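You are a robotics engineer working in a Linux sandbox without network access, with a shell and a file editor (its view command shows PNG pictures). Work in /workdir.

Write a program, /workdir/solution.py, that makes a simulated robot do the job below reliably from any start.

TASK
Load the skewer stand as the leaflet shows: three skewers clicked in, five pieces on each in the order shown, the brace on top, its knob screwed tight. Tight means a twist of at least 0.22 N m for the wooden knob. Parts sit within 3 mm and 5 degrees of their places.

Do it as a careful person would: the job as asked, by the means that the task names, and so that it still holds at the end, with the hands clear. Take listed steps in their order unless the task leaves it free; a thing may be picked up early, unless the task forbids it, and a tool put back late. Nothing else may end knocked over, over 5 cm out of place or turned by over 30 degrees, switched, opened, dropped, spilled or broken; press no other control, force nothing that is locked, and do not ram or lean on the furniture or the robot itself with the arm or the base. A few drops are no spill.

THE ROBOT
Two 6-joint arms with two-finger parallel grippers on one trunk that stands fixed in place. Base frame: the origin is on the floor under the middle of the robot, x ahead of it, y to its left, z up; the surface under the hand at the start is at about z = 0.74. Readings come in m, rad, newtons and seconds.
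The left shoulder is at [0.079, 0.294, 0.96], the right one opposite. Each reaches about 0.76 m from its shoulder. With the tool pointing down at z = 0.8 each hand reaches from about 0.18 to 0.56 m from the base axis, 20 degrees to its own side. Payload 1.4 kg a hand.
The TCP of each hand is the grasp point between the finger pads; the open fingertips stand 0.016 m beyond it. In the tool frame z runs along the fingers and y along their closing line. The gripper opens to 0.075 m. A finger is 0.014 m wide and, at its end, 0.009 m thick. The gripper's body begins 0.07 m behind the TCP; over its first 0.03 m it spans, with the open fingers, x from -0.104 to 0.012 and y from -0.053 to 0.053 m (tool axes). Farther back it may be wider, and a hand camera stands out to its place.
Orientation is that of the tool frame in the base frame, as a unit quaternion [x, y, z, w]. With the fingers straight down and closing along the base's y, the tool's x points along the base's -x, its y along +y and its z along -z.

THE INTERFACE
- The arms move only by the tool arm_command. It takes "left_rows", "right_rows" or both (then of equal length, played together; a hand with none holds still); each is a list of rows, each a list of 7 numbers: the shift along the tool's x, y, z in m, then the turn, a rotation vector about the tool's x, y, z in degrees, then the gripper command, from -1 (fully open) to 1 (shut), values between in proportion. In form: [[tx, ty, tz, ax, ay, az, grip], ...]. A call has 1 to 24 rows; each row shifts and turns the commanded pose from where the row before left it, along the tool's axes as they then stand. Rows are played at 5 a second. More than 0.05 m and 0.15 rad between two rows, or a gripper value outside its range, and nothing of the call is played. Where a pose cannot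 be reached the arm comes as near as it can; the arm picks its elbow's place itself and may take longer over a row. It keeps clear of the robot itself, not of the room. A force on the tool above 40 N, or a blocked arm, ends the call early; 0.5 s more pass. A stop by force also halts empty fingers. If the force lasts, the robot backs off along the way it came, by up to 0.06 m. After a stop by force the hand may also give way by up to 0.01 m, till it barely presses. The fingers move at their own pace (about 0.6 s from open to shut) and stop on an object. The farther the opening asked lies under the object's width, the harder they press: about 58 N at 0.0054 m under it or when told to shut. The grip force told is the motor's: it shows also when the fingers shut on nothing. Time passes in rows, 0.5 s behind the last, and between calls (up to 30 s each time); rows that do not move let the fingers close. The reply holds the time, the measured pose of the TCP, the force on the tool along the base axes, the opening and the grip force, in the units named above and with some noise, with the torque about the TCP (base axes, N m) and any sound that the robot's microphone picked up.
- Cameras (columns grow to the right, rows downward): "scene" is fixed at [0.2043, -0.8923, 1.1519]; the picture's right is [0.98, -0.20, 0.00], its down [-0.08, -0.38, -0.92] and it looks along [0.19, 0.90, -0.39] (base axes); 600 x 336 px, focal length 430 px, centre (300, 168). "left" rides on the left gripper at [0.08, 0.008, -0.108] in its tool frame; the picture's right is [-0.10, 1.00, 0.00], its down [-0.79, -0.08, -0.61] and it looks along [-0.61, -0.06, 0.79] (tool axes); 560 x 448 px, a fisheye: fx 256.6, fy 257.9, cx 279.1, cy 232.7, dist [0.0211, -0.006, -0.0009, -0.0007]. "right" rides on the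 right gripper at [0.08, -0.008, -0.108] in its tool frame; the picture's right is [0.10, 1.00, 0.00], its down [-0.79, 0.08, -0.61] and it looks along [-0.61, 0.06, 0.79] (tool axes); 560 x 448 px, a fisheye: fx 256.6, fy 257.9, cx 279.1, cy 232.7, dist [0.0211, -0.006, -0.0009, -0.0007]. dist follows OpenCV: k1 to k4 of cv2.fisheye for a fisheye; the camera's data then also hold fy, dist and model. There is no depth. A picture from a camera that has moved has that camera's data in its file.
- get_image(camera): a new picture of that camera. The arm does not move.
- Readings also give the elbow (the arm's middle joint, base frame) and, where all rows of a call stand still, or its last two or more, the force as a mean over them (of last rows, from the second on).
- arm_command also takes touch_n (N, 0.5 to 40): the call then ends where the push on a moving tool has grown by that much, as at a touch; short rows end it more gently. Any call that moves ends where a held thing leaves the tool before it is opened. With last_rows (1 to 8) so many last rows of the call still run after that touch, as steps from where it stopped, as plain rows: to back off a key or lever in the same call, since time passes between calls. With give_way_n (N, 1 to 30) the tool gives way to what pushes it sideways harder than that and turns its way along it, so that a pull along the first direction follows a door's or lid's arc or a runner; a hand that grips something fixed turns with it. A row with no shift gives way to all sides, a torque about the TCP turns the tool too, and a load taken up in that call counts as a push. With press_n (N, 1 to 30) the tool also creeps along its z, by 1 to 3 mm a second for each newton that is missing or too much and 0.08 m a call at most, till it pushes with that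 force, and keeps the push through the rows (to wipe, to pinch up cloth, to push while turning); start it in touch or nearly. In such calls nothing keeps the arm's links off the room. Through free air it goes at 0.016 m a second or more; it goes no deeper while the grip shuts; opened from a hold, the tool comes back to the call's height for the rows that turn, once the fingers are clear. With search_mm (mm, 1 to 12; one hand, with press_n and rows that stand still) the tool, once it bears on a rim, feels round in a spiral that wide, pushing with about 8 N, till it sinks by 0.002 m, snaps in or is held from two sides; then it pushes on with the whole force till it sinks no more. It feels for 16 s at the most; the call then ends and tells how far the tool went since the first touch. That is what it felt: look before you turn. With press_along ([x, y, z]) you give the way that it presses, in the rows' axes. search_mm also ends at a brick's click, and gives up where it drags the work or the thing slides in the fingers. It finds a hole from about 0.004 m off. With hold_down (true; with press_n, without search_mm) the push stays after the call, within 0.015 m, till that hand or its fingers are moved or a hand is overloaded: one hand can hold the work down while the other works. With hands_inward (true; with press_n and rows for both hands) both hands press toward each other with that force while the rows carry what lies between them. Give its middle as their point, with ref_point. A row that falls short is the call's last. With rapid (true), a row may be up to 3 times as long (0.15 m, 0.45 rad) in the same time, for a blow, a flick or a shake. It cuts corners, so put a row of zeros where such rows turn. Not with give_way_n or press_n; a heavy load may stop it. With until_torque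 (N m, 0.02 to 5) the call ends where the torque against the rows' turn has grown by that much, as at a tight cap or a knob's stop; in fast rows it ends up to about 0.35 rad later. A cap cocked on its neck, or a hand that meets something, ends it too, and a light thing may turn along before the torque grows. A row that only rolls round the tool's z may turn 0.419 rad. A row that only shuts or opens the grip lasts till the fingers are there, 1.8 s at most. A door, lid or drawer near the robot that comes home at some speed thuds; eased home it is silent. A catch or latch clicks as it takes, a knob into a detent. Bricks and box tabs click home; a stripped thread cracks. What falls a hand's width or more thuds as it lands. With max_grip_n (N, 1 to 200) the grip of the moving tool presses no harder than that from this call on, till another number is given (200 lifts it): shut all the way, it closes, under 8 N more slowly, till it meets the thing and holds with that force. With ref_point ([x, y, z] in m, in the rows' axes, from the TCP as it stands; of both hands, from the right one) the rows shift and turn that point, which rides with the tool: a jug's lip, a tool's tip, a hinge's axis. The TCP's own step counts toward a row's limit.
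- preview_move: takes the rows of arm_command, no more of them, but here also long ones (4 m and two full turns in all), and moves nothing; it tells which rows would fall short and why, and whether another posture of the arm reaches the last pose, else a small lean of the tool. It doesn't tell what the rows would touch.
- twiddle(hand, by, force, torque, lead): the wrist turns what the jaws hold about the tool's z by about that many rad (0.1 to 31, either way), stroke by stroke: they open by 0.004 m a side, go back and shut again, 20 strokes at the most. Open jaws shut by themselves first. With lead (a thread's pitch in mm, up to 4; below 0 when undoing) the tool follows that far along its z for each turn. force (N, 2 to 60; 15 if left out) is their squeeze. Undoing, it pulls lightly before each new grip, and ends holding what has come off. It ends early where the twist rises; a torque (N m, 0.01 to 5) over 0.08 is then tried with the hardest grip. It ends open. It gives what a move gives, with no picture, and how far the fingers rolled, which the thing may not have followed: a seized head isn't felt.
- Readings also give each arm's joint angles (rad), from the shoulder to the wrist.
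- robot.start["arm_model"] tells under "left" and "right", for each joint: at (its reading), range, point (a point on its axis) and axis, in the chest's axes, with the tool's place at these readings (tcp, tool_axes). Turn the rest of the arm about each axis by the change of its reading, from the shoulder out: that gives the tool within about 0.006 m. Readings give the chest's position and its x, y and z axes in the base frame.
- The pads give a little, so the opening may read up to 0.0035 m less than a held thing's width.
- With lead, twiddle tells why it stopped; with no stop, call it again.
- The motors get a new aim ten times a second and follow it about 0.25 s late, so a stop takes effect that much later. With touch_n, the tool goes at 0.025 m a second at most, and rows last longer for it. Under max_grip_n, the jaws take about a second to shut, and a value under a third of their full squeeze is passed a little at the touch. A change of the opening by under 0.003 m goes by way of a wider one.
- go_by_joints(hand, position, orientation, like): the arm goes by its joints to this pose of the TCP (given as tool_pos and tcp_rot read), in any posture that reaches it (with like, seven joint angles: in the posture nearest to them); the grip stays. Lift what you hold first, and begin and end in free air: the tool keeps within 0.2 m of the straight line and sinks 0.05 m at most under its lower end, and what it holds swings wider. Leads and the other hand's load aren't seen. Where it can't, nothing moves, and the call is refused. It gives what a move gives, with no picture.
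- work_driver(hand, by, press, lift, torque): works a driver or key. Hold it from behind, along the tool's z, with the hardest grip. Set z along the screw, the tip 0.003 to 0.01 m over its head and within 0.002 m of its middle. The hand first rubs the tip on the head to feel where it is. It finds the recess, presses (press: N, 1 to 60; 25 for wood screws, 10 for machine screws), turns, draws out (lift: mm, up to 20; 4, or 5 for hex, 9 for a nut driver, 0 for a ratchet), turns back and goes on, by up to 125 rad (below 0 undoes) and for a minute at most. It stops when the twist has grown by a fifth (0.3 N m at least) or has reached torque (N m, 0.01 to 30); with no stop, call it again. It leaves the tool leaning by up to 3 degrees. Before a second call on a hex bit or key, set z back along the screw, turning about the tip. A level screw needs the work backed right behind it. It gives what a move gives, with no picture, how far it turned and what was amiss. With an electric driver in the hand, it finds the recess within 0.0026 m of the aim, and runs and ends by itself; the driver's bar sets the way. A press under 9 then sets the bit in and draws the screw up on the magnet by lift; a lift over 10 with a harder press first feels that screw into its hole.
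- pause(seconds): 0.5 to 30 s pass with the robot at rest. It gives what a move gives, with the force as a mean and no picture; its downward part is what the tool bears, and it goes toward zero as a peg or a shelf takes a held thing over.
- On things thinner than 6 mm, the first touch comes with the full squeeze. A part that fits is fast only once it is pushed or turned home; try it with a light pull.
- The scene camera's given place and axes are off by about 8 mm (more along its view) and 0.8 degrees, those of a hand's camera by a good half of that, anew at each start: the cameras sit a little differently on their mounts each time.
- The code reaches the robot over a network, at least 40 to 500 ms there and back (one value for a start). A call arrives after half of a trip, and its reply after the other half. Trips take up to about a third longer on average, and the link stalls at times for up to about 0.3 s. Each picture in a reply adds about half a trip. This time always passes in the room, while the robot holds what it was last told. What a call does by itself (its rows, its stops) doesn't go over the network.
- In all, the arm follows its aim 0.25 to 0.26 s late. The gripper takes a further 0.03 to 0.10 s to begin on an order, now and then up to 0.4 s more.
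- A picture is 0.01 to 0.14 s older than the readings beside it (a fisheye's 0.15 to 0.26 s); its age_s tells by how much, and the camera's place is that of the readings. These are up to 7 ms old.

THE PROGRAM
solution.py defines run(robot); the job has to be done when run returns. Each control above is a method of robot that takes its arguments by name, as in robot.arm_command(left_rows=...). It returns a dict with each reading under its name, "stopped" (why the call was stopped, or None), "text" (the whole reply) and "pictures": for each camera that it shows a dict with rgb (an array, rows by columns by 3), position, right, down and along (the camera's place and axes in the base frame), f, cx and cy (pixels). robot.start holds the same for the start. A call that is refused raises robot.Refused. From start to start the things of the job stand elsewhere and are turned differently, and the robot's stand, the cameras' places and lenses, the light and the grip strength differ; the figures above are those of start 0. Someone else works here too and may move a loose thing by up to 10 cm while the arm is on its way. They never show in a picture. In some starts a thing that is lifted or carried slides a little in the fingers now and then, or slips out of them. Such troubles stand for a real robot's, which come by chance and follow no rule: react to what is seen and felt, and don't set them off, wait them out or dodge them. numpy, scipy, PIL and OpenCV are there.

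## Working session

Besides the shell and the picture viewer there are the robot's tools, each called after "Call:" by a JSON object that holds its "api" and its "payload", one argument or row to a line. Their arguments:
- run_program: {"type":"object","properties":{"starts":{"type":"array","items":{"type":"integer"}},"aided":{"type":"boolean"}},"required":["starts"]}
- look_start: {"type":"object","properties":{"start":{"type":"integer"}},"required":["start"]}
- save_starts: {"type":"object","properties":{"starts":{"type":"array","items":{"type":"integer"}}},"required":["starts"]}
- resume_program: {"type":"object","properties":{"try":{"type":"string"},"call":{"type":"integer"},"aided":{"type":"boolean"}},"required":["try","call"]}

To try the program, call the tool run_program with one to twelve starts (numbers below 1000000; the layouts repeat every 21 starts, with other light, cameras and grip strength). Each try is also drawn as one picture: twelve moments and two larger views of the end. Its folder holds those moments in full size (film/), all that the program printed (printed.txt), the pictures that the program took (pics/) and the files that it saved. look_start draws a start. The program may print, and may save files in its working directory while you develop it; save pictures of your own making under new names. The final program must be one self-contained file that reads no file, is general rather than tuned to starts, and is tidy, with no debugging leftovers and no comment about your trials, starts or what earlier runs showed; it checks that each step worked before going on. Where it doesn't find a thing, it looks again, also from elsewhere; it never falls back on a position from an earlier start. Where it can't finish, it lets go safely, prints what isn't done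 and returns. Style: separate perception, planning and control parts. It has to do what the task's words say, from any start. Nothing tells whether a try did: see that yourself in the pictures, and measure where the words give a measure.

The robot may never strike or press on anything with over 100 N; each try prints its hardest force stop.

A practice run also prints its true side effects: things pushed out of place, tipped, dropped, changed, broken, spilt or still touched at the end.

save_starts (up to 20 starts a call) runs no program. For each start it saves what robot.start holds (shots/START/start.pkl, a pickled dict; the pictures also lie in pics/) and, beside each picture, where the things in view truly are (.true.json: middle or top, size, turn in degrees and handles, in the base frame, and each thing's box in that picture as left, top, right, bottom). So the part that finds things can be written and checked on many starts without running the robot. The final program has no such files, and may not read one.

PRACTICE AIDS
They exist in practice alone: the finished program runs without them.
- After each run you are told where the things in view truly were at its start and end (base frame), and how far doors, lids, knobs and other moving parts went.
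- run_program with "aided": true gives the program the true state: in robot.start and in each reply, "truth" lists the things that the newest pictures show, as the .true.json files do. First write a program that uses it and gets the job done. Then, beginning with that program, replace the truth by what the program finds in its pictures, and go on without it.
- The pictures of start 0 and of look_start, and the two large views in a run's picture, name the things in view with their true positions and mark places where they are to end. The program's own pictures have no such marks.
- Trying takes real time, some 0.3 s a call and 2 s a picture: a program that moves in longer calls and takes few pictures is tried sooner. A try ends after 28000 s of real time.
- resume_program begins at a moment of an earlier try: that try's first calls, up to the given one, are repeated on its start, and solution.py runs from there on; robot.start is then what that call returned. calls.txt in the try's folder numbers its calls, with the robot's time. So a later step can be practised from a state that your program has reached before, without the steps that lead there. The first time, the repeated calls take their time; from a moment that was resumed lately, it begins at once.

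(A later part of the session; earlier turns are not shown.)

```bash
cd /workdir/dev; cat m7_job.py rec.py
```

```text
# ======================================================================================
# The job
# ======================================================================================

# Hand, place, azimuth and tilt (degrees) of the poses from which the table is surveyed.
LOOKOUTS = [("left", 0.28, 0.26, 1.0, -10, 0), ("right", 0.30, -0.40, 0.99, 0, 0), ("right", 0.44, -0.34, 0.98, 20, 12),
            ("right", 0.42, -0.12, 0.99, 45, 15), ("right", 0.30, -0.17, 1.0, 15, 0), ("right", 0.27, -0.27, 0.90, 35, 10),
            ("right", 0.27, -0.42, 0.99, -15, 0), ("left", 0.46, 0.22, 0.98, -10, 15), ("left", 0.48, 0.20, 0.87, -30, 25),
            ("left", 0.31, 0.14, 0.87, -40, 12), ("left", 0.30, 0.10, 0.99, -40, 10), ("left", 0.40, 0.0, 0.99, -45, 22)]
PARKS = {"left": Pose([0.28, 0.36, 0.99], leaning(0.0, 0.0)), "right": Pose([0.27, -0.42, 0.99], leaning(-15 * DEG, 0.0))}

# How a kind is handled: the grip force, how exactly it is aimed, how far aside it is tried next,
# the force that counts as a touch, and how far beyond its place it is pushed.
Handling = collections.namedtuple("Handling", "grip tolerance aside touch push")
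HANDLING = {**{kind: Handling(25, 0.9 * MM, 3 * MM, 8, 0) for kind in PIECES},
            SKEWER: Handling(200, 0.7 * MM, 2 * MM, 15, 15 * MM),
            BRACE: Handling(200, 0.6 * MM, 1.4 * MM, 8, 5 * MM),
            KNOB: Handling(200, 0.6 * MM, 1.6 * MM, 8, 4 * MM)}
CLEARANCE = 7 * MM
PITCH = 1.25 * MM
TIGHT = 0.33
PATIENCE = 12


class Setback(Exception):
    """A step that didn't work and has to be begun anew."""


class Job:
    def __init__(self, robot):
        readings = dict(robot.start)
        self.robot = robot  #DEV
        self.hands = {side: Hand(robot, side, readings) for side in ("left", "right")}
        self.kins = {side: hand.kin for side, hand in self.hands.items()}
        self.lookouts = [(self.hands[side], self.kins[side].inverse(Pose(place, leaning(azimuth * DEG, tilt * DEG)))[0])
                         for side, *place, azimuth, tilt in LOOKOUTS]
        self.scene, self.tight = None, False

    # ---- The steps in their order ----

    def work(self):
        self.survey()
        self.load_stand()

    def load_stand(self):
        setbacks = collections.Counter()
        while not self.tight:
            kind = next((kind for kind in WANTED if self.scene.lacking(kind)), None)
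            try:
                self.advance(kind) if kind else self.tighten()
            except Setback as setback:
                print(f"Setback with the {(kind or KNOB).name}: {setback}")
                setbacks[kind] += 1
                if setbacks[kind] > PATIENCE:
                    raise
                self.recover()

    def advance(self, kind):
        """Moves one thing, as a rule onto the stand."""
        hand = next((hand for hand in self.hands.values() if hand.load), None)
        if hand:
            self.bring(hand, open_goals(self.scene, kind) if kind is SKEWER else table_goals(self.scene, kind)[:12])
            return
        if not self.scene.of_kind(kind):
            self.search(kind)
        transfer = next_transfer(self.kins, self.scene, kind)
        if transfer is None:
            self.search(kind)
            raise Setback("no way to take it")
        print('[%d %.0fs]' % (self.robot.n, self.hands['left'].readings['clock']), transfer.thing.kind.name, transfer.side, transfer.thing.pose.p / MM, 'to', transfer.end.p / MM, 'cost %.2f' % transfer.cost, 'tilt %.0f hold %.0f' % (angle_between(transfer.grasp.axis, -UP) / DEG, np.arcsin(-transfer.hold.R[2, 0]) / DEG))  #DEV
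        self.pick(self.hands[transfer.side], transfer)
        self.bring(self.hands[transfer.side], [transfer.goal])

    def recover(self):
        """Gets the hands clear after a setback, and forgets a load that has gone."""
        for hand in self.hands.values():
            if hand.load and not hand.grips(hand.load.kind):
                hand.load = None
            if min(Obstacles(self.scene).arm_gaps(hand.kin, hand.q, hand.spheres())) < 0.01:
                hand.line(hand.tool.shifted(0.02 * UP), touch_n=15)

    def finish(self):
        """Puts down whatever is still held and takes the hands away."""
        for hand in self.hands.values():
            with contextlib.suppress(Setback):
                if hand.load:
                    self.bring(hand, table_goals(self.scene, hand.load.kind)[:12])
            with contextlib.suppress(Setback):
                self.park(hand)

    def not_done(self):
        if self.scene is None:
            return ["everything"]
        lacking = [f"{self.scene.lacking(kind)} x {kind.name}" for kind in WANTED if self.scene.lacking(kind)]
        return lacking + ["tightening the knob"] * (not self.tight)

    # ---- Looking ----

    def survey(self):
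        """Looks the table over with both hands, and from that finds the cameras' and the arms' errors and the scene."""
        for attempt in range(3):
            views = []
            for hand, posture in self.lookouts:
                hand.through([posture + attempt * np.array([0.04, -0.03, 0, 0, 0, 0.1])])
                views.append(hand.look())
            for hand in self.hands.values():
                own = [view for view in views if view.kin is hand.kin]
                hand.mount = fit_mount(own)
                for view in own:
                    view.remount(hand.mount)
            stand, boards = calibrate(views) or (None, {})
            if len(boards) == len(BOARD_SIZES):
                self.scene = Scene(views, stand, boards)
                print('survey', self.robot.n, 'stand', stand.p / MM, {k.name: len(self.scene.of_kind(k)) for k in WANTED})  #DEV
                return
        raise Setback("the stand and the boards weren't found")

    def search(self, kind):
        """Looks round from one place after another till all that is lacking of a kind has been found."""
        views, scene = [], self.scene
        for hand, posture in sorted(self.lookouts, key=lambda lookout: norm(lookout[0].kin.true_pose(lookout[1]).p - lookout[0].tool.p)):
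            hand.opening = hand.WIDEST
            with contextlib.suppress(Setback):
                self.travel(hand, posture)
                self.robot.tag = 'search'  #DEV
                views.append(hand.look())
                scene.update(views[-1])
                scene.find_steel(kind, views[-3:])
            if len(scene.of_kind(kind)) >= scene.lacking(kind):
                return
        if not scene.of_kind(kind):
            raise Setback("it is nowhere to be seen")

    def see_stand(self, hand, view):
        load = hand.load
        stand = self.scene.stand_in(view.without([(view.tool @ load.pose).points(part.body) for part in load.kind.parts] if load else []))
        if stand is None:
            raise Setback("the stand doesn't show as it should")
        return stand

    def see_load(self, hand, view):
        """Updates how the load sits in the jaws."""
        self.check(hand)
        fit = fit_in_hand(view, hand.load)
        print('    in hand', fit.x[:3] / MM, fit.x[3:] / DEG, 'agree %.2f' % fit.agreement)  #DEV
        if fit.agreement > 0.25:
            hand.load.pose = view.tool.inverse() @ fit.pose

    # ---- Moving ----

    def check(self, hand, stopped=None):
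        if hand.load and not hand.grips(hand.load.kind):
            raise Setback("it slipped out of the jaws")
        if stopped:
            raise Setback(stopped)

    def move(self, hand, posture):
        for margin in (0.028, 0.016, 0.008):
            way = route(hand.kin, hand.q, posture, Obstacles(self.scene), hand.spheres(), margin)
            if way is not None:
                return self.check(hand, hand.through(way, 1.5 * margin))
        raise Setback("no free way")

    def park(self, hand):
        if norm(hand.tool.p - PARKS[hand.side].p) > 0.03:
            self.move(hand, hand.kin.readings_for(PARKS[hand.side])[0])

    def travel(self, hand, posture):
        """Moves a hand through free air, with the other one out of the way."""
        for other in self.hands.values():
            if other is not hand:
                self.park(other)
        self.move(hand, posture)

    # ---- Taking ----

    def pick(self, hand, transfer):
        scene, thing, kind = self.scene, transfer.thing, transfer.thing.kind
        thing.pose = transfer.grasp @ transfer.hold.inverse()
        hand.opening = kind.width + SLACK
        self.travel(hand, hand.kin.readings_for(backed_off(transfer.grasp, HOVER))[0])
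        self.robot.tag = 'hover ' + kind.name  #DEV
        view = hand.look()
        scene.update(view)
        if thing in scene.loose:
            scene.examine(view, thing)
        if thing not in scene.loose:
            raise Setback("it isn't where it was")
        grasp = thing.pose @ transfer.hold
        moved = norm(grasp.p - transfer.grasp.p) > 0.015 or angle_between(grasp.axis, transfer.grasp.axis) > 15 * DEG
        if moved or np.isinf(grasping(hand.kin, Obstacles(scene, [thing]), kind, grasp[None], -1.5 * MM)[0]):
            raise Setback("it lies otherwise than it seemed")
        self.reach(hand, thing, transfer.hold)
        held = hand.tool.inverse() @ thing.pose
        hand.jaws(0, max_grip_n=HANDLING[kind].grip)
        print('    gap %.1f' % (hand.gap / MM), 'held', (held.p - transfer.hold.inverse().p) / MM)  #DEV
        if not hand.grips(kind):
            hand.jaws(kind.width + SLACK)
            hand.line(backed_off(hand.tool, HOVER))
            raise Setback("the jaws missed it")
        hand.load = Thing(kind, squared(held, kind.tips.min() * UP if kind is SKEWER else 0 * UP))
        scene.loose.remove(thing)
        self.check(hand, hand.line(hand.tool.shifted(LIFT * UP)))

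    def reach(self, hand, thing, hold):
        """Brings the open jaws round a thing."""
        self.check(hand, hand.line(backed_off(thing.pose @ hold, 0.022)))
        touched = hand.line(thing.pose @ hold, touch_n=12)
        self.robot.tag = 'at ' + thing.kind.name  #DEV
        fit = refit(hand.look(), thing.kind, thing.pose, (2, 2, 1, 1, 1, 1) if thing.kind is SKEWER else (2, 2, 2, 2, 2, 3))
        print('    at', fit.x[:3] / MM, fit.x[3:] / DEG, 'agree %.2f' % fit.agreement, 'err', (hand.tool.p - (fit.pose @ hold).p) / MM)  #DEV
        thing.pose = fit.pose
        miss = norm(hand.tool.p - (thing.pose @ hold).p)
        if fit.agreement < 0.25 or miss > 0.01:
            hand.line(backed_off(hand.tool, HOVER))
            raise Setback(touched or "it isn't between the jaws")
        if miss > 2.5 * MM:
            hand.line(Pose((thing.pose @ hold).p, hand.tool.R), touch_n=12)

    # ---- Placing ----

    def bring(self, hand, goals):
        """Takes the load to the best of the goals and leaves it there."""
        kind, obstacles, hold = hand.load.kind, Obstacles(self.scene), hand.load.pose.inverse()
        options = [(*(column[0] for column in placing(hand.kin, obstacles, kind, hold[None], goal)), goal) for goal in goals]
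        first, last, cost, goal = min(options, key=lambda option: option[2])
        if np.isinf(cost):
            raise Setback("it can't be put there as it is held")
        self.travel(hand, hand.kin.readings_for(first @ hold)[0])
        if goal.seat is None:
            self.set_down(hand, last)
        else:
            self.fit_on(hand, goal, (last.p - (self.scene.stand @ goal.seat).p)[2])

    def let_go(self, hand):
        kind, hand.load = hand.load.kind, None
        hand.jaws(kind.width + SLACK)
        self.check(hand, hand.line(backed_off(hand.tool, 0.04)))

    def set_down(self, hand, pose):
        kind = hand.load.kind
        self.robot.tag = 'set down ' + kind.name  #DEV
        self.see_load(hand, hand.look())
        hand.line(pose.shifted(-4 * MM * UP) @ hand.load.pose.inverse(), touching=True, touch_n=7)
        self.check(hand)
        pose = hand.tool @ hand.load.pose
        self.scene.loose.append(Thing(kind, Pose(pose.p, turn_onto(pose.axis, UP) @ pose.R)))
        self.let_go(hand)

    def align(self, hand, goal, aside):
        """Sets the load's foot over its mate, or by aside (away from the camera, to its right) beside it; returns that place."""
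        kind = hand.load.kind
        for look in range(5):
            self.robot.tag = 'over ' + kind.name  #DEV
            view = hand.look()
            self.see_load(hand, view)
            seat = self.see_stand(hand, view) @ goal.seat
            ahead = unit((hand.foot - view.pose.p) * [1, 1, 0])
            mouth = seat.point((goal.mouth - goal.seat.p[2]) * UP) + aside @ [ahead, np.cross(ahead, UP)]
            pose, miss = hand.tool @ hand.load.pose, mouth - hand.foot_at(hand.dipped(mouth[2]))
            yaw = bearing(seat.R[:, 0]) if kind is BRACE else None
            print('    miss', miss[:2] / MM, 'height %.1f lean %.1f' % ((hand.foot - mouth)[2] / MM, angle_between(pose.axis, UP) / DEG))  #DEV
            rough = hand.foot[2] - mouth[2] > 16 * MM or norm(miss[:2]) > 7 * MM or angle_between(pose.axis, UP) > 4 * DEG
            if rough:
                R = turn_onto(pose.axis, UP) @ pose.R
                R = R if yaw is None else about(2, wrap(yaw - bearing(R[:, 0]), kind.symmetry)) @ R
                self.check(hand, hand.line(Pose(mouth + CLEARANCE * UP - kind.foot, R) @ hand.load.pose.inverse()))
            hand.aim_at(mouth, HANDLING[kind].tolerance, yaw)
            if not rough and norm(miss[:2]) < 3 * HANDLING[kind].tolerance:
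                break
        return mouth

    def fit_on(self, hand, goal, rise):
        """Puts the load on its mate, lets go of it at rise above its seat, and sees that it is there."""
        scene, kind = self.scene, hand.load.kind
        depth = goal.mouth - goal.seat.p[2] - kind.foot[2] - rise
        for aside in np.array([(0, 0), (0, 0), (1, 0), (-1, 0), (0, 1), (0, -1)]) * HANDLING[kind].aside:
            mouth = self.align(hand, goal, aside)
            entered = self.enter(hand, mouth, depth)
            self.check(hand)
            if entered:
                break
            hand.line(hand.tool.shifted((mouth[2] + CLEARANCE + 3 * MM - hand.foot[2]) * UP))
        else:
            raise Setback("it doesn't go on")
        thing = Thing(kind, goal.seat.shifted(rise * UP * (kind is KNOB)))
        scene.fitted.append(thing)
        hand.heard = ""
        self.let_go(hand)
        self.robot.tag = 'done ' + kind.name  #DEV
        view = hand.look()
        if "pop" in hand.heard or not scene.shows(view, thing):
            scene.fitted.remove(thing)
            if not kind.skin:
                scene.loose.append(Thing(kind, scene.stand @ thing.pose))
            scene.update(view)
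            raise Setback("it didn't stay in its place")

    def enter(self, hand, mouth, depth):
        """Lowers the load onto its mate; returns whether it went on."""
        kind, handling = hand.load.kind, HANDLING[hand.load.kind]
        hand.heard = ""
        hand.dip(mouth[2] - 6 * MM, touching=True)
        print('    dipped %.1f' % ((mouth[2] - hand.foot[2]) / MM), 'off', (hand.foot - mouth)[:2] / MM, 'F', hand.read('contact_force'))  #DEV
        if kind is KNOB:
            return self.start_thread(hand, mouth)

        def home():
            if kind is SKEWER:
                return "snap" in hand.heard or "click" in hand.heard
            return reached > min(depth - 3.5 * MM, kind.height + 4 * MM if kind in PIECES else depth)

        reached = hand.lower(mouth, depth + handling.push, handling.touch)
        if not home() and reached > 7 * MM:
            reached = hand.lower(mouth, depth + handling.push, 1.7 * handling.touch)
        return home()

    def start_thread(self, hand, mouth):
        """Turns the knob under a light push; returns whether it has sunk onto the stud."""
        before, tool = hand.foot[2], hand.tool.shifted(mouth - (LEAD_IN + 3 * MM) * UP - hand.foot)
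        hand.spin(tool, mouth, -110 * DEG, touching=True)
        after = hand.foot[2]
        print('    thread: below mouth %.1f then %.1f' % ((mouth[2] - before) / MM, (mouth[2] - after) / MM), hand.read('contact_force'))  #DEV
        if before - after > 3.5 * MM or mouth[2] - after > 4.5 * MM:
            return True
        hand.line(hand.tool.shifted(0.011 * UP), touching=True)
        print('    pulled %.1f' % ((hand.foot[2] - after) / MM), hand.read('contact_force'))  #DEV
        if hand.foot[2] - after < 3 * MM:
            hand.line(hand.tool.shifted(-MM * UP), touching=True)
            return True
        hand.spin(hand.tool, mouth, 110 * DEG)
        return False

    # ---- Tightening ----

    def tighten(self):
        """Screws the knob down stroke by stroke, and measures the twist that it bears."""
        scene, knob = self.scene, self.scene.fitted[-1]
        planned = (scene.stand @ knob.pose).p
        stroke = best_stroke(self.kins, scene, planned)
        if stroke is None:
            raise Setback("no hand can turn it")
        hand, first, angle = self.hands[stroke[0]], *stroke[1:]
        hand.opening = KNOB.width + SLACK
        self.travel(hand, hand.kin.readings_for(first.shifted(0.02 * UP))[0])
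        self.robot.tag = 'tighten'  #DEV
        view = hand.look()
        centre = (self.see_stand(hand, view) @ knob.pose).p
        first = first.shifted(centre - planned)
        print('[%d] tighten' % self.robot.n, hand.side, 'angle %.2f tilt %.0f' % (angle, angle_between(first.axis, -UP) / DEG), centre / MM)  #DEV
        self.check(hand, hand.line(first))
        for _ in range(int(44 / angle) + 1):
            hand.jaws(0, max_grip_n=200)
            if not hand.grips(KNOB):
                scene.fitted.remove(knob)
                break
            sink = np.clip(knob.pose.p[2] + KNOB.foot[2] - BRACE_TOP, 0, PITCH * angle / (2 * np.pi))
            stopped = hand.spin(first, centre, -angle, sink, touching=True, until_torque=0.3)
            print('    stroke', (hand.tool.p - TABLE * UP) / MM, 'F', hand.read('contact_force'), 'M', hand.read('moment'))  #DEV
            first, knob.pose = first.shifted(-sink * UP), knob.pose.shifted(-sink * UP)
            self.tight = bool(stopped) and hand.wind_up(centre, TIGHT) > TIGHT
            if self.tight:
                hand.spin(hand.tool, centre, 0.005)
                break
            hand.jaws(KNOB.width + SLACK)
            back = (bearing(first.R[:, 1]) - bearing(hand.tool.R[:, 1]) + 0.3) % (2 * np.pi) - 0.3
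            hand.spin(Pose(centre, about(2, -back)) @ first.shifted(-centre), centre, back, stride=0.04)
        hand.jaws(KNOB.width + SLACK)
        hand.line(hand.tool.shifted(0.025 * UP))
        self.robot.tag = 'tight'  #DEV
        hand.look()  #DEV
        if not self.tight:
            raise Setback("it doesn't get tight")


def run(robot):
    job = Job(robot)
    try:
        job.work()
    except (Setback, robot.Refused) as trouble:
        print(f"Giving up: {trouble}")
    if job.scene:
        job.finish()
    print("Not done: " + ", ".join(job.not_done()) if job.not_done() else "The stand is loaded and its knob is tight.")

# ---- development only ----
import pickle, time, glob as _glob, os as _os
KINDS_ = {k.name: k for k in PIECES + [SKEWER, BRACE, KNOB]}
def _enc(o):
    if isinstance(o, Pose): return ('@pose', o.p.copy(), o.R.copy())
    if isinstance(o, Kind): return ('@kind', o.name)
    if isinstance(o, Thing): return ('@thing', {k: _enc(v) for k, v in o.__dict__.items()})
    if isinstance(o, list): return [_enc(v) for v in o]
    if isinstance(o, dict): return {k: _enc(v) for k, v in o.items()}
    if isinstance(o, np.ndarray): return o.copy()
    return o
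def _dec(o):
    if isinstance(o, tuple) and o and isinstance(o[0], str):
        if o[0] == '@pose': return Pose(o[1], o[2])
        if o[0] == '@kind': return KINDS_[o[1]]
        if o[0] == '@thing':
            t = Thing.__new__(Thing); t.__dict__ = _dec(o[1]); return t
    if isinstance(o, list): return [_dec(v) for v in o]
    if isinstance(o, dict): return {k: _dec(v) for k, v in o.items()}
    return o
def snapshot(job):
    return dict(scene=job.scene and _enc(job.scene.__dict__),
                hands={s: _enc({**{k: v for k, v in h.__dict__.items() if k not in ('robot', 'readings', 'kin')}, 'error': h.kin.error, 'q': h.q, 'gap': h.gap}) for s, h in job.hands.items()})
def restore(job, snap):
    job.scene = Scene.__new__(Scene); job.scene.__dict__ = _dec(snap['scene'])
    for s, h in job.hands.items():
        d = _dec(snap['hands'][s]); h.kin.error = d.pop('error'); d.pop('q'); d.pop('gap'); h.__dict__.update(d)
class Rec:
    def __init__(s, robot):
        s._r=robot; s.start=robot.start; s.Refused=robot.Refused; s.log=[('start',{},robot.start)]; s.tag=''; s.n=0; s.job=None
    def __getattr__(s,n):
        f=getattr(s._r,n)
        def g(**k):
            s.n+=1
            snap=s.job and snapshot(s.job)
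            r=f(**k); s.log.append((n,dict(k,tag=s.tag,snap=snap),r)); return r
        return g
    def save(s):
        s.log.append(('end',dict(snap=s.job and snapshot(s.job)),{}))
        pickle.dump(s.log,open('log.pkl','wb'))
def resumed(robot, folder, call):
    """A job in the state it had after the given call of an earlier try."""
    log=pickle.load(open('/workdir/runs/%s/log.pkl'%folder,'rb'))
    now=robot.start; robot.start=log[0][2]; job=Job(robot); readings=job.hands['left'].readings
    for n,k,r in log[1:call+1]:
        if 'clock' in r: readings.update(r)
    restore(job,log[call+1][1]['snap']); robot.log=log[:call+1]; robot.n=call; robot.job=job
    return job
_follow=Arm.follow
def _logged(self,goals,*p,**o):
    a=(self.q,self.aim-self.q,self.doubt.copy());r=_follow(self,goals,*p,**o)
    self.robot.log[-1][1]['follow']=(self.side,*a,goals,self.q,self.aim-self.q);return r
Arm.follow=_logged
np.set_printoptions(suppress=True,precision=2,linewidth=200)
_run=run
_init=Job.__init__
def _job_init(self,robot):
    _init(self,robot); robot.job=self
Job.__init__=_job_init
def main(robot): _run(robot)
def run(robot):
    robot=Rec(robot)
    try: main(robot)
    finally: robot.save()
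```

```bash
cd /workdir/dev; cat off.py u.py t23.py t24.py sh.py; ls ..
```

```text
# offline job from a log: job=offline(log, call)
from lib import *
exec(compile(open('/workdir/dev/rec.py').read(),'rec.py','exec'))
class Fake:
    def __init__(s,log): s.start=log[0][2]; s.tag=''
def offline(log,call):
    job=Job(Fake(log));readings=job.hands['left'].readings
    for n,k,r in log[1:call+1]:
        if 'clock' in r: readings.update(r)
    restore(job,log[call+1][1]['snap']);return job
def viewat(log,call):
    """job state just before picture call `call`, and its view"""
    job=offline(log,call-1);n,k,r=log[call];h=job.hands[k['camera']]
    return job,h,View(r['pictures'][k['camera']],h.kin,h.q,h.mount,h.gap)
def tagged(log,word): return [i for i,(n,k,r) in enumerate(log) if n=='get_image' and k.get('tag','').startswith(word)]
np.set_printoptions(suppress=True,precision=3,linewidth=200)
import pickle,glob,cv2,numpy as np
def load(n,s=""):
    d=glob.glob('/workdir/runs/%03d_*%s'%(n,'start%s'%s if s!='' else ''))[0]
    return pickle.load(open(d+'/log.pkl','rb'))
def pics(log):
    out=[];st=dict(log[0][2])
    for n,k,r in log[1:]:
        if n=='get_image':
            p=dict(r['pictures'][k['camera']]);p['tag']=k.get('tag');p['side']=k['camera'];p['state']=dict(st);p['truth']=r.get('truth');out.append(p)
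        elif 'clock' in r: st.update(r)
    return out
def sheet(ims,name,cols=3,labels=None,scale=1):
    ims=[np.ascontiguousarray(i[...,::-1]) for i in ims]
    if scale!=1: ims=[cv2.resize(i,None,fx=scale,fy=scale,interpolation=cv2.INTER_CUBIC if scale>1 else cv2.INTER_AREA) for i in ims]
    H=max(i.shape[0] for i in ims);W=max(i.shape[1] for i in ims)
    ims=[cv2.copyMakeBorder(i,0,H-i.shape[0],0,W-i.shape[1],0) for i in ims]
    if labels:
        for i,l in zip(ims,labels): cv2.putText(i,str(l),(3,16),0,0.55,(0,255,255),1,cv2.LINE_AA)
    while len(ims)%cols: ims.append(ims[0]*0)
    cv2.imwrite(f'/workdir/v/{name}.png',np.vstack([np.hstack(ims[i:i+cols]) for i in range(0,len(ims),cols)]))
# offline: scene from a survey log, then the planner through the whole job
from lib import *
import sys
def dry(K,S,verbose=True):
    out=[]
    for step in range(40):
        kind=next((k for k in WANTED if S.lacking(k)),None)
        if kind is None: break
        t=time.time()
        tr=next_transfer(K,S,kind) if S.of_kind(kind) else None
        if tr is None:
            out.append('NONE:'+kind.name);print('NONE',kind.name,[th.pose.p for th in S.of_kind(kind)])
            for g in open_goals(S,kind): S.fitted.append(Thing(kind,g.seat))
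            continue
        if verbose: print(tr.thing.kind.name,tr.side,tr.thing.pose.p,'->',tr.end.p,'cost %.2f tilt %.0f hold %.0f'%(tr.cost,angle_between(tr.grasp.axis,-UP)/DEG,np.arcsin(-tr.hold.R[2,0])/DEG),'STAGE' if tr.goal.seat is None else '','%.1fs'%(time.time()-t),flush=True)
        out.append('%s%s%d/%.1f'%('*'*(tr.goal.seat is None),tr.side[0],round(np.arcsin(-tr.hold.R[2,0])/DEG),tr.cost))
        S.loose.remove(tr.thing)
        if tr.goal.seat is None: S.loose.append(Thing(tr.thing.kind,rested(tr.thing.kind,tr.end) if 'rested' in globals() else Pose(tr.end.p,turn_onto(tr.end.axis,UP)@tr.end.R)))
        else: S.fitted.append(Thing(kind,tr.goal.seat.shifted(0.0075*UP*(kind is KNOB))))
    b=best_stroke(K,S,(S.stand@S.fitted[-1].pose).p)
    out.append('stroke %s'%(b and (b[0],round(angle_between(b[1].axis,-UP)/DEG),round(b[2],1)),))
    return out
if __name__=='__main__':
    log=load(int(sys.argv[1]),sys.argv[2]);t=time.time()
    K,M,res,V=calibrated(log,12);print('calib %.0f'%(time.time()-t));t=time.time()
    S=Scene(V[:12],*res);print('scene %.0f'%(time.time()-t),{k.name:len(S.of_kind(k)) for k in WANTED})
    print(' '.join(dry(K,S)))
from dims import *
log=load(18,7);items=[]
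def mk(g,it=None):
    hr,hz,rr,rz,aw,az,hh,rh=g
    return ([Part(None,lathe((hr,hz)))]+[Part(None,(slab(40,aw,0.1,(0,az))+[0.035,0,0])@about(2,bearing(at)).T) for at in SOCKETS]
        +[Part(None,lathe((rr,rz))+at) for at in SOCKETS]+[Part(None,lathe((hh,hz+0.01)))]+[Part(None,lathe((rh,rz+0.01))+at) for at in SOCKETS])
for c in tagged(log,'over brace')+tagged(log,'done brace')+tagged(log,'over knob'):
    job,h,v=viewat(log,c);S=job.scene;T=log[c][2]['truth']
    st=np.array([t['centre'] for t in T if 'stand' in t['name']][0])*[1,1,0]+[0,0,TABLE]
    vv=v.without([(v.tool@h.load.pose).points(p.body) for p in h.load.kind.parts]) if h.load else v
    f=fit_pose([vv],S.stand_parts(),S.stand,(4*MM,3*MM,0.5*DEG,1*DEG),(8,4,2,2))
    b=[t for t in T if 'brace' in t['name']][0];yaw=(b['yaw']-90)*DEG
    true=f.pose@Pose(np.array(b['centre'])-st-0.016*heading(np.array(yaw))-0.007*UP,about(2,yaw+np.pi))
    row=[]
    for t in T:
        if 'pineapple' in t['name'] and t['centre'][2]>0.85:
            p=f.pose@Pose(np.array(t['centre'])-st,about(2,t['yaw']*DEG));g=refit(vv,PIECES[4],p,(3,3,3,1,1,3));row.append(((g.pose.p-p.p)/MM).round(1).tolist())
    e=None
    if h.load and h.load.kind is BRACE:
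        g=fit_in_hand(v,h.load);e=(g.pose.p-true.p)/MM
        true=BRACE.like(true,g.pose);print(c,'brace err',e.round(1),'tool frame',(v.tool.inverse().point(true.p)/MM).round(1),'tilt',b['tilt'],'pine',row)
        items.append(dict(view=v,pose=true,spread=[0.7*MM,0.7*MM,0.8*MM,2.5*DEG,2.5*DEG,0.7*DEG]))
    else:
        print(c,row);items.append(dict(view=vv,pose=true,spread=[0.7*MM,0.7*MM,0.5*MM,.5*DEG,.5*DEG,0.7*DEG]))
import pickle;pickle.dump([(it['pose'].p,it['pose'].R) for it in items],open('/tmp/bposes.pkl','wb'))
g=joint(items,mk,[15,14,10,6,12.4,5,4.6,4.3],[1,2,1,2,1,2,1,1],(4,3,2,2))
print(np.array([it['x']*it['spread']/np.repeat([MM,DEG],3) for it in items]).round(1))
ims=[draw(it['view'],overlay(it['view'],it['pose'].nudged(it['x']*it['spread']),mk(g)),(275,175,125),3) for it in (items[2],items[-3])]
sheet(ims,'a',2)
# sh.py run start first last [cols] [scale] [crop x0 y0 x1 y1]: contact sheet of the program's pictures
import sys
from u import *
r,s,a,b=map(int,sys.argv[1:5]);cols=int(sys.argv[5]) if len(sys.argv)>5 else 3;sc=float(sys.argv[6]) if len(sys.argv)>6 else 1
c=list(map(int,sys.argv[7:11])) if len(sys.argv)>7 else [0,0,560,345]
P=pics(load(r,s));print(len(P));I=list(range(len(P)))[a:b]
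sheet([P[i]['rgb'][c[1]:c[3],c[0]:c[2]] for i in I],'a',cols,['%d %s'%(i,P[i]['tag']) for i in I],sc)
__pycache__
dev
pics
runs
shots
solution.py
start0
tab.py
v
```

```bash
cd /workdir/runs; ls; wc 018_start7/printed.txt; sed -n 1,150p 018_start7/printed.txt | cut -c1-170
```

```text
002_start20
004_start0
005_start0
006_start0
006_start6
007_start0
007_start2
007_start7
008_start11
008_start14
009_start0
010_start0
011_start0
012_start0
012_start7
013_start0
014_start0
015_start0
016_start0
017_start0
018_start0
018_start7
  667  6323 36676 018_start7/printed.txt
    new pickle [532.43  32.13 754.17] tilt 18 score 0.98
    new pork [490.4  103.55 762.83] tilt 0 score 1.09
    new onion [581.74 169.   759.55] tilt 0 score 1.14
    new onion [263.95  59.32 748.91] tilt 0 score 1.04
    new sausage [318.2  187.24 761.76] tilt 0 score 1.00
    new onion [550.5  291.11 749.15] tilt 0 score 1.11
    new sausage [ 580.22 -156.97  752.19] tilt 0 score 0.93
    new pork [520.34 227.78 763.37] tilt 0 score 1.13
    new pineapple [468.09 305.95 749.69] tilt 0 score 1.05
    new pineapple [653.36 203.08 750.79] tilt 0 score 1.12
    new pickle [359.39 277.33 749.41] tilt 0 score 0.96
    new pineapple [594.16   4.8  750.34] tilt 0 score 1.11
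    new sausage [673.09 132.04 751.48] tilt 0 score 0.71
    new pork [589.66  74.07 763.27] tilt 0 score 1.10
    new pickle [261.62 289.74 748.26] tilt 0 score 0.99
    new knob [ 460.75 -271.13  766.79] tilt 0 score 0.79
survey 24 stand [ 438.89 -119.69  740.  ] {'skewer': 3, 'onion': 3, 'pork': 3, 'pickle': 3, 'sausage': 3, 'pineapple': 3, 'brace': 1, 'knob': 1}
[24 28s] skewer right [ 544.37 -323.04  774.5 ] to [470.33 -63.94 770.5 ] cost 0.15 tilt 18 hold 18
    examine [-1.07  0.04 -0.68] tilt 1 agree 0.85
    at [ 1.32 -1.05  1.18] [-0.31  0.96  0.01] agree 0.90 err [-0.57 -0.66  0.95]
    gap 4.4 held [2.35 0.18 0.29]
    in hand [-0.21  0.23  0.12] [0.48 2.46 0.06] agree 0.79
    stand [-0.01  0.19  0.51] [-0.36  0.29  0.06] agree 0.71
    miss [3.53 6.16] height 22.6 lean 2.6
      aim [3.48 2.79] twist 0.0 height 7.7
      aim [3.2  1.98] twist 0.0 height 7.3
      aim [2.24 2.09] twist 0.0 height 7.9
      aim [2.72 2.25] twist 0.0 height 7.7
      aim [2.28 2.  ] twist 0.0 height 7.9
      aim [2.65 1.36] twist 0.0 height 7.9
    in hand [-0.53 -0.13  0.12] [-0.13  0.5   0.14] agree 0.76
    stand [1.52 0.73 0.31] [-0.17  0.23 -0.19] agree 0.67
    miss [4.24 2.19] height 8.1 lean 1.4
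      aim [4.24 2.19] twist 0.0 height 8.1
      aim [4.3  2.22] twist 0.0 height 7.6
      aim [3.71 1.69] twist 0.0 height 8.1
      aim [3.62 1.84] twist 0.0 height 8.1
      aim [3.85 1.11] twist 0.0 height 8.4
      aim [2.69 2.4 ] twist 0.0 height 7.6
    in hand [-0.09  0.24  0.08] [0.25 0.61 0.08] agree 0.79
    stand [ 1.13  1.51 -0.22] [-0.09  0.29 -0.11] agree 0.68
    miss [3.98 2.44] height 8.1 lean 1.7
      aim [3.98 2.44] twist 0.0 height 8.1
      aim [1.6  1.74] twist 0.0 height 8.5
      aim [0.36 1.16] twist 0.0 height 9.1
      aim [-0.26  0.81] twist 0.0 height 9.2
      aim [0.73 0.51] twist 0.0 height 9.1
      aim [0.64 0.67] twist 0.0 height 9.1
    in hand [0.01 0.14 0.09] [0.13 1.79 0.07] agree 0.82
    stand [2.34 1.41 0.75] [-0.06  0.1  -0.05] agree 0.68
    miss [3.88 2.55] height 8.1 lean 2.7
      aim [3.88 2.55] twist 0.0 height 8.1
      aim [3.35 2.25] twist 0.0 height 7.4
      aim [2.66 1.22] twist 0.0 height 7.8
      aim [-0.11 -0.34] twist 0.0 height 8.0
    in hand [ 0.29 -0.03  0.09] [0.04 2.3  0.1 ] agree 0.78
    stand [2.   1.76 0.31] [-0.02  0.17 -0.05] agree 0.70
    miss [3.81 2.47] height 8.4 lean 4.2
      aim [-6.95 -4.83] twist 0.0 height 8.6
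      aim [-8.91 -4.25] twist 0.0 height 9.0
      aim [-7.52 -4.75] twist 0.0 height 8.4
      aim [-8.29 -3.42] twist 0.0 height 8.4
      aim [-7.7  -3.73] twist 0.0 height 8.3
      aim [-6.77 -4.17] twist 0.0 height 8.6
    > 69 heard: snap
    dipped 5.1 off [6.61 3.22] F [-1.4  0.   3.2]
    lowered 5.5 of 28.0 off [10.24  6.42] F [-0.6 -0.6  9.1] gap 4.7
    stand [ 0.25 -0.57  0.48] [-0.35  0.41 -0.19] agree 0.77
    shows [ 0.25  0.33 -0.19] [ 0.27 -0.25 -0.12] agree 0.82
[73 108s] skewer right [ 544.67 -378.56  774.5 ] to [ 471.44 -174.79  770.5 ] cost 0.21 tilt 18 hold 18
    examine [-0.84 -1.86  0.03] tilt 0 agree 0.56
    at [-0.03 -0.5   1.49] [-0.21  0.36  0.14] agree 0.73 err [-1.75  1.42 -1.27]
    gap 4.7 held [-0.87 -1.49 -0.72]
    in hand [ 0.64  0.09 -0.12] [ 0.09 -0.14 -0.1 ] agree 0.73
    stand [-0.33  0.2   0.06] [-0.46  0.22 -0.14] agree 0.80
    miss [ 3.42 -0.19] height 15.4 lean 0.7
      aim [ 3.42 -0.19] twist 0.0 height 15.4
      aim [1.28 0.05] twist 0.0 height 15.7
      aim [-1.25  1.19] twist 0.0 height 15.4
      aim [0.87 0.85] twist 0.0 height 7.5
      aim [-0.64  0.22] twist 0.0 height 8.1
    in hand [ 0.49 -0.03 -0.09] [-0.08 -0.29 -0.05] agree 0.71
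    stand [ 1.45 -0.76  0.72] [-0.35  0.18 -0.28] agree 0.80
    miss [ 0.94 -0.98] height 7.4 lean 0.6
      aim [ 0.94 -0.98] twist 0.0 height 7.4
      aim [ 0.76 -0.14] twist 0.0 height 7.5
      aim [-0.1   0.56] twist 0.0 height 7.1
    dipped 1.9 off [0.91 0.9 ] F [-0.7  0.   0.4]
    > 93 heard: snap
    lowered 15.0 of 28.0 off [1.15 0.52] F [-0.2  1.3  9.8] gap 4.6
    stand [0.33 0.48 0.58] [-0.25  0.18 -0.13] agree 0.78
    shows [-0.45  0.    0.6 ] [ 0.28 -0.43 -0.09] agree 0.73
[96 141s] skewer right [ 544.63 -433.3   774.5 ] to [ 374.89 -120.33  770.5 ] cost 0.25 tilt 25 hold 25
    examine [-1.12 -2.59 -0.35] tilt 0 agree 0.39
    at [0.38 0.72 1.7 ] [-0.3   0.44  0.09] agree 0.67 err [-3.04 -0.29 -4.19]
    gap 4.7 held [-3.09 -1.85 -2.27]
    in hand [ 0.64  0.16 -0.1 ] [-0.01  0.34 -0.08] agree 0.86
    stand [ 0.19  1.56 -0.26] [-0.22  0.37 -0.22] agree 0.79
    miss [1.72 3.7 ] height 20.9 lean 0.7
      aim [ 2.03 -1.02] twist 0.0 height 6.7
      aim [-2.72 -1.22] twist 0.0 height 7.4
      aim [-1.96 -0.78] twist 0.0 height 6.8
      aim [-0.44  0.1 ] twist 0.0 height 6.5
    in hand [ 0.35  0.05 -0.08] [-0.01 -0.3  -0.06] agree 0.80
    stand [ 1.26  0.39 -0.09] [-0.3   0.33 -0.43] agree 0.78
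    miss [ 0.41 -0.94] height 6.3 lean 0.3
      aim [ 0.41 -0.94] twist 0.0 height 6.3
      aim [-0.48 -0.81] twist 0.0 height 6.4
      aim [-0.89 -0.08] twist 0.0 height 6.4
      aim [ 1.32 -0.41] twist 0.0 height 6.1
      aim [0.13 0.95] twist 0.0 height 6.2
      aim [ 0.92 -0.41] twist 0.0 height 6.2
    dipped 4.9 off [-0.2   0.82] F [ 0.8  0.4 -0.1]
    > 119 heard: snap
    lowered 13.0 of 28.0 off [2.91 1.97] F [-3.4 -2.  12.5] gap 4.7
    stand [ 0.66  1.79 -0.64] [-0.1   0.07 -0.18] agree 0.74
    shows [-0.07  0.39  0.32] [ 0.5  -0.42  0.14] agree 0.69
[122 177s] onion left [550.5  291.11 749.15] to [ 374.89 -120.33  840.5 ] cost 1.54 tilt 32 hold 32
    afresh [ 2.31 -1.79 -0.93] tilt 2 agree 0.86 against 0.86
    examine [ 2.23 -1.71 -0.85] tilt 1 agree 0.86
    at [0.38 0.59 0.61] [-1.98 -0.01  0.82] agree 0.75 err [-2.64 -1.37 -0.61]
    gap 34.5 held [-1.19 -1.06 -0.33]
    in hand [ 2.57  0.11 -1.1 ] [-1.72  4.95  0.11] agree 0.79
    stand [ 0.62 -1.69  0.97] [-0.46  0.55  0.28] agree 0.74
    miss [ 9.1  -4.29] height 23.0 lean 5.1
      aim [-0.91 -2.  ] twist 0.0 height 4.7
      aim [-0.73  0.79] twist 0.0 height 3.6
      aim [ 0.13 -1.12] twist 0.0 height 4.0
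      aim [-0.14  0.83] twist 0.0 height 3.6
    in hand [ 0.12 -0.03 -0.74] [ 1.22 -0.4  -1.47] agree 0.87
    stand [ 1.56 -0.8   0.83] [-0.57  0.61  0.45] agree 0.79
    miss [1.62 1.95] height 4.2 lean 2.9
      aim [1.62 1.95] twist 0.0 height 4.2
      aim [ 0.52 -0.44] twist 0.0 height 3.9
    dipped 3.9 off [-1.33  0.15] F [-0.3 -0.4  0.5]
    lowered 83.3 of 86.0 off [-0.67  0.23] F [0.8 0.6 0.7] gap 34.4
    stand [ 0.66 -2.17  1.76] [-0.61  0.17  0.27] agree 0.75
    shows 0.95580655
[146 220s] onion right [263.95  59.32 748.91] to [ 471.44 -174.79  840.5 ] cost 1.60 tilt 10 hold 10
    afresh [0.64 4.82 1.49] tilt 2 agree 0.70 against 0.70
    examine [0.65 4.9  1.37] tilt 2 agree 0.70
    at [ 1.02 -0.98  1.44] [ 4.03 -0.65  0.76] agree 0.63 err [-4.25 -1.48  4.67]
    gap 33.8 held [-7.67 -2.6   1.88]
Setback with the onion: it can't be put there as it is held
    in hand [-2.37 -0.02  1.15] [-1.42  0.87 -0.17] agree 0.91
[160 249s] onion right [309.69  69.55 760.05] to [ 471.44 -174.79  855.5 ] cost 1.37 tilt 18 hold 18
    afresh [ 0.63 -0.47  1.37] tilt 4 agree 0.82 against 0.82
    examine [ 0.65 -0.41  1.29] tilt 4 agree 0.82
    at [ 1.55  1.38 -1.5 ] [ 2.09 -0.27  0.72] agree 0.78 err [0.63 2.72 4.69]
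    gap 34.6 held [ 0.81 -0.69  0.51]
```

```bash
cd /workdir/dev; cat lib.py dims.py t14.py t19.py; ls /workdir/runs/018_start7; head -30 /workdir/runs/018_start7/calls.txt | cut -c1-200
```

```text
import glob as _g
for _f in sorted(_g.glob('/workdir/dev/m[0-9]*.py')): exec(compile(open(_f).read(),_f,'exec'))
from u import *
import time
np.set_printoptions(suppress=True,precision=3,linewidth=200)
def setup(log):
    st=log[0][2];K={s:Kinematics(st['arm_model'][s],np.array(st['chest position'])) for s in ('left','right')};M={}
    for s in K:
        M[s]=Pose(st[s+'_tool_pos'],Rotation.from_quat(st[s+'_tcp_rot']).as_matrix()).inverse()@camera_pose(st['pictures'][s])
    return K,M
def mkview(p,K,M):
    s=p['side'];q=np.array(p['state'][s+'_joint angles'])[K[s].joints]
    v=View(p,K[s],q,M[s],p['state'][s+'_finger_gap']);v.side=s;v.tag=p.get('tag');v.truth=p.get('truth');return v
def draw(view, items, crop=None, k=2):
    im = cv2.resize(view.image.astype(np.uint8), None, fx=k, fy=k, interpolation=cv2.INTER_CUBIC)
    for uv, col in items:
        for u in np.atleast_2d(uv):
            if np.all(np.abs(u)<5000): cv2.circle(im, (int((u[0] + .5) * k), int((u[1] + .5) * k)), 1 if k>1 else 0, col, -1)
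    if crop is not None:
        x, y, r = [int(c * k) for c in crop]; im = cv2.getRectSubPix(im, (2 * r, 2 * r), (x, y))
    else: im=im[:350*k]
    return im
def overlay(v,pose,parts,reach=2):
    P,e,n,ok=trace(v,pose,parts,reach)
    return [(v.project(pose.points(P)),(0,255,255)),(e[ok],(255,0,0))]
def calibrated(log,n=99):
    K,M=setup(log);P=pics(log)
    for sd in K:
        V=[mkview(p,K,M) for p in P[:n] if p['side']==sd and p['state'][sd+'_finger_gap']>0.07]
        if V: M[sd]=fit_mount(V[:6])
    V=[mkview(p,K,M) for p in P[:n]]
    res=calibrate(V)
    return K,M,res,V+[mkview(p,K,M) for p in P[n:]]
from off import *
def joint(items,mk,g0,sp,reaches=(3,2,2),verbose=True):
    """items: dicts(view,pose,spread(6),key); mk(g,item)->parts. per-item pose + shared dims."""
    g=np.array(g0,float);g0=g.copy();sp=np.array(sp,float)
    for it in items: it['x']=np.zeros(6)
    for reach in reaches:
        H=np.diag(1/sp**2);b=(g-g0)/sp**2;allr=[];blocks=[]
        for it in items:
            v=it['view'];s6=np.array(it['spread']);pose=it['pose'].nudged(it['x']*s6);parts=mk(g,it)
            P,e,n,ok=trace(v,pose,parts,reach);P,e,n=P[ok],e[ok],n[ok]
            if len(P)<10: continue
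            uv=v.project(pose.points(P));r=((uv-e)*n).sum(1)
            def res(g2):
                S=[silhouette(v,pose,p.body,1.0) for p in mk(g2,it)];U=np.vstack([s[1] for s in S]);N=np.vstack([s[2] for s in S])
                j=(norm(uv[:,None]-U[None])+3*norm(n[:,None]-N[None])).argmin(1);return ((U[j]-e)*N[j]).sum(1)
            Jg=np.stack([np.clip((res(g+d)-res(g-d))/0.5,-4,4) for d in np.eye(len(g))*0.25],1)
            Jx=np.stack([(((v.project(it['pose'].nudged((it['x']+d)*s6).points(P))-e)*n).sum(1)-r)*1e3 for d in np.eye(6)*1e-3],1)
            w=1/(1+(r/(reach/3))**2)/0.36
            A=Jx.T@(Jx*w[:,None])+np.eye(6);B=Jx.T@(Jg*w[:,None]);a=Jx.T@(w*r)+it['x']
            H=H+Jg.T@(Jg*w[:,None])-B.T@np.linalg.solve(A,B);b=b+Jg.T@(w*r)-B.T@np.linalg.solve(A,a);blocks.append((it,A,B,a));allr.append(r)
        d=-np.linalg.solve(H,b);g=g+d
        for it,A,B,a in blocks: it['x']=it['x']-np.linalg.solve(A,a+B@d)
        if verbose: print(g.round(2),'med %.2f'%np.median(abs(np.concatenate(allr))),len(np.concatenate(allr)),flush=True)
    print('sd',np.sqrt(np.diag(np.linalg.inv(H))).round(2))
    return g
from lib import *
import json,sys
log=load(7,0);K,M=setup(log)
def truth(n):
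    out={}
    for f in glob.glob(f'/workdir/shots/{n}/pics/*.true.json'):
        for t in json.load(open(f))['things']: out[(t['name'],tuple(t['centre']))]=t
    return list(out.values())
def fake(n):
    T=truth(n);S=Scene.__new__(Scene);st=[t for t in T if 'stand' in t['name']][0]
    S.stand=on_table(st['centre']);S.leaflet=on_table(np.array(st['centre'][:2])+[0.21,0]);S.boards={'wood':on_table([0.33,-0.38])}
    S.loose=[];S.fitted=[]
    for t in T:
        for k in PIECES:
            if k.name in t['name']:
                S.loose.append(Thing(k,Pose(t['centre'],about(2,t['yaw']*DEG))));S.loose[-1].tilt=t['tilt']
    return S
if __name__=='__main__':
  for n in range(21):
    t=time.time();S=fake(n);S.fitted=[Thing(SKEWER,Pose(s+COLLAR_TOP*UP)) for s in SOCKETS];row=[]
    for k in PIECES:
        goals={i:skewer_goal(S,i,k) for i in range(3)}
        while S.of_kind(k):
            O=best_transfer(K,S,S.of_kind(k),goals);O=[o for o in O if np.isfinite(o.cost)]
            if not O:
                row.append('%s:NONE%s'%(k.name[:4],[(th.pose.p[:2].round(2).tolist()) for th in S.of_kind(k)]));S.loose=[th for th in S.loose if th.kind is not k];break
            o=min(O,key=lambda o:o.cost);S.loose.remove(o.thing);del goals[o.goal]
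            row.append('%s%d/%d/%.1f'%(o.side[0],o.goal,np.arccos(-o.grasp.axis[2])/DEG+.5,o.cost))
        for i in range(3): S.fitted.append(Thing(k,Pose(SOCKETS[i]+(S.stack_top(i)+k.height/2)*UP)))
    print(n,S.stand.p[:2],' '.join(row),'%.0fs'%(time.time()-t),flush=True)
# in-hand pieces against the truth
from dims import *
import sys;HR=float(sys.argv[1]);log=load(12,0);res=[]
def plain(parts): return [p._replace(material=None) for p in parts]
def two(views,kind,place,spread,useplain=True):
    f=Fit(views,(kind.parts+[Part(None,lathe((HR,kind.height/2/MM)))]*(HR>0)),place,spread,(8,4,2))
    if not useplain: return f
    spread=np.array(spread);y=f.x/spread
    for reach in (2,2):
        M=[trace(v,place(y*spread),plain((kind.parts+[Part(None,lathe((HR,kind.height/2/MM)))]*(HR>0))),reach) for v in views];found=np.concatenate([m[3] for m in M])
        def misses(y):
            pose=place(y*spread);return np.concatenate([np.sum((v.project(pose.points(P))-e)*n,1) for v,(P,e,n,_) in zip(views,M)])[found]
        y,info=descend(misses,y,reach,found.sum())
    f.pose=place(y*spread);return f
ats=tagged(log,'at ');hov=tagged(log,'hover');lifts=tagged(log,'lifted');last=None
for c in tagged(log,'over'):
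    job,h,v=viewat(log,c);S=job.scene;kind=h.load.kind
    if kind not in PIECES: continue
    T=log[c][2]['truth'];got=min((t for t in T if kind.name in t['name']),key=lambda t:norm(np.array(t['centre'])-h.tool.p))
    if norm(np.array(got['centre'])-h.tool.p)>0.04: continue
    st=np.array([t['centre'] for t in T if 'stand' in t['name']][0])*[1,1,0]+[0,0,TABLE]
    f=fit_pose([v.without([(v.tool@h.load.taken).points(kind.body*1.1)])],S.stand_parts(),S.stand,(4*MM,3*MM,0.5*DEG,1*DEG),(6,3,2,2))
    true=f.pose.point(np.array(got['centre'])-st);ray=unit(v.tool.R.T@(true-v.pose.p))
    ca=max(a for a in ats if a<c);ch=max(a for a in hov if a<c)
    if ca==last: continue
    last=ca
    jh,hh,vh=viewat(log,ch);ja,ha,va=viewat(log,ca);t=min(jh.scene.of_kind(kind),key=lambda t:norm(t.pose.p-ha.tool.p))
    row=[]
    def err(held): e=held.p-v.tool.inverse().point(true);return [e@ray/MM,e@np.cross(ray,[0,1,0])/MM]
    fh=track(vh,(kind.parts+[Part(None,lathe((HR,kind.height/2/MM)))]*(HR>0)),t.pose,Pose(t.pose.p),[5*MM,5*MM,2*MM,4*DEG,4*DEG,5*DEG])
    fa=track(va,(kind.parts+[Part(None,lathe((HR,kind.height/2/MM)))]*(HR>0)),fh.pose,Pose(fh.pose.p),[2*MM,2*MM,2*MM,2*DEG,2*DEG,3*DEG])
    held=va.tool.inverse()@fa.pose;held.p[1]=0
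    row+=err(va.tool.inverse()@fh.pose)[:1]+err(held)[:1]
    for sp in (1,2,5):
        g=track(v,(kind.parts+[Part(None,lathe((HR,kind.height/2/MM)))]*(HR>0)),v.tool@held,v.tool@Pose(ANCHOR),[sp*MM,1.5*MM,sp*MM,3*DEG,2*DEG,3*DEG]);row+=err(v.tool.inverse()@g.pose)[:1]
    row+=[fh.agreement,fa.agreement,g.agreement,angle_between(fa.pose.axis,UP)/DEG,got['tilt'],angle_between(g.pose.axis,UP)/DEG]
    row+=err(v.tool.inverse()@g.pose)[1:]+[(v.tool.inverse()@g.pose).p[1]/MM]
    print(c,kind.name[:6].ljust(6),h.side[0],'tilt %2d'%(np.arccos(-h.tool.axis[2])/DEG),np.round(row,1));res.append(row)
print(np.mean(res,0).round(1),np.std(res,0).round(1))
calls.txt
film
film.png
log.pkl
pics
printed.txt
solution.py
1 1.6 s arm_command
2 1.8 s get_image
3 3.4 s arm_command
4 3.6 s get_image
5 5.8 s arm_command
6 6.0 s get_image
7 8.4 s arm_command
8 8.6 s get_image
9 11.0 s arm_command
10 11.2 s get_image
11 13.2 s arm_command
12 13.4 s get_image
13 16.2 s arm_command
14 16.4 s get_image
15 18.5 s arm_command
16 18.7 s get_image
17 20.7 s arm_command
18 20.9 s get_image
19 23.2 s arm_command
20 23.3 s get_image
21 25.4 s arm_command
22 25.6 s get_image
23 27.6 s arm_command
24 27.8 s get_image
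25 53.2 s arm_command
26 55.8 s arm_command
27 56.0 s get_image
28 57.9 s arm_command
29 59.7 s arm_command
30 59.9 s get_image
```

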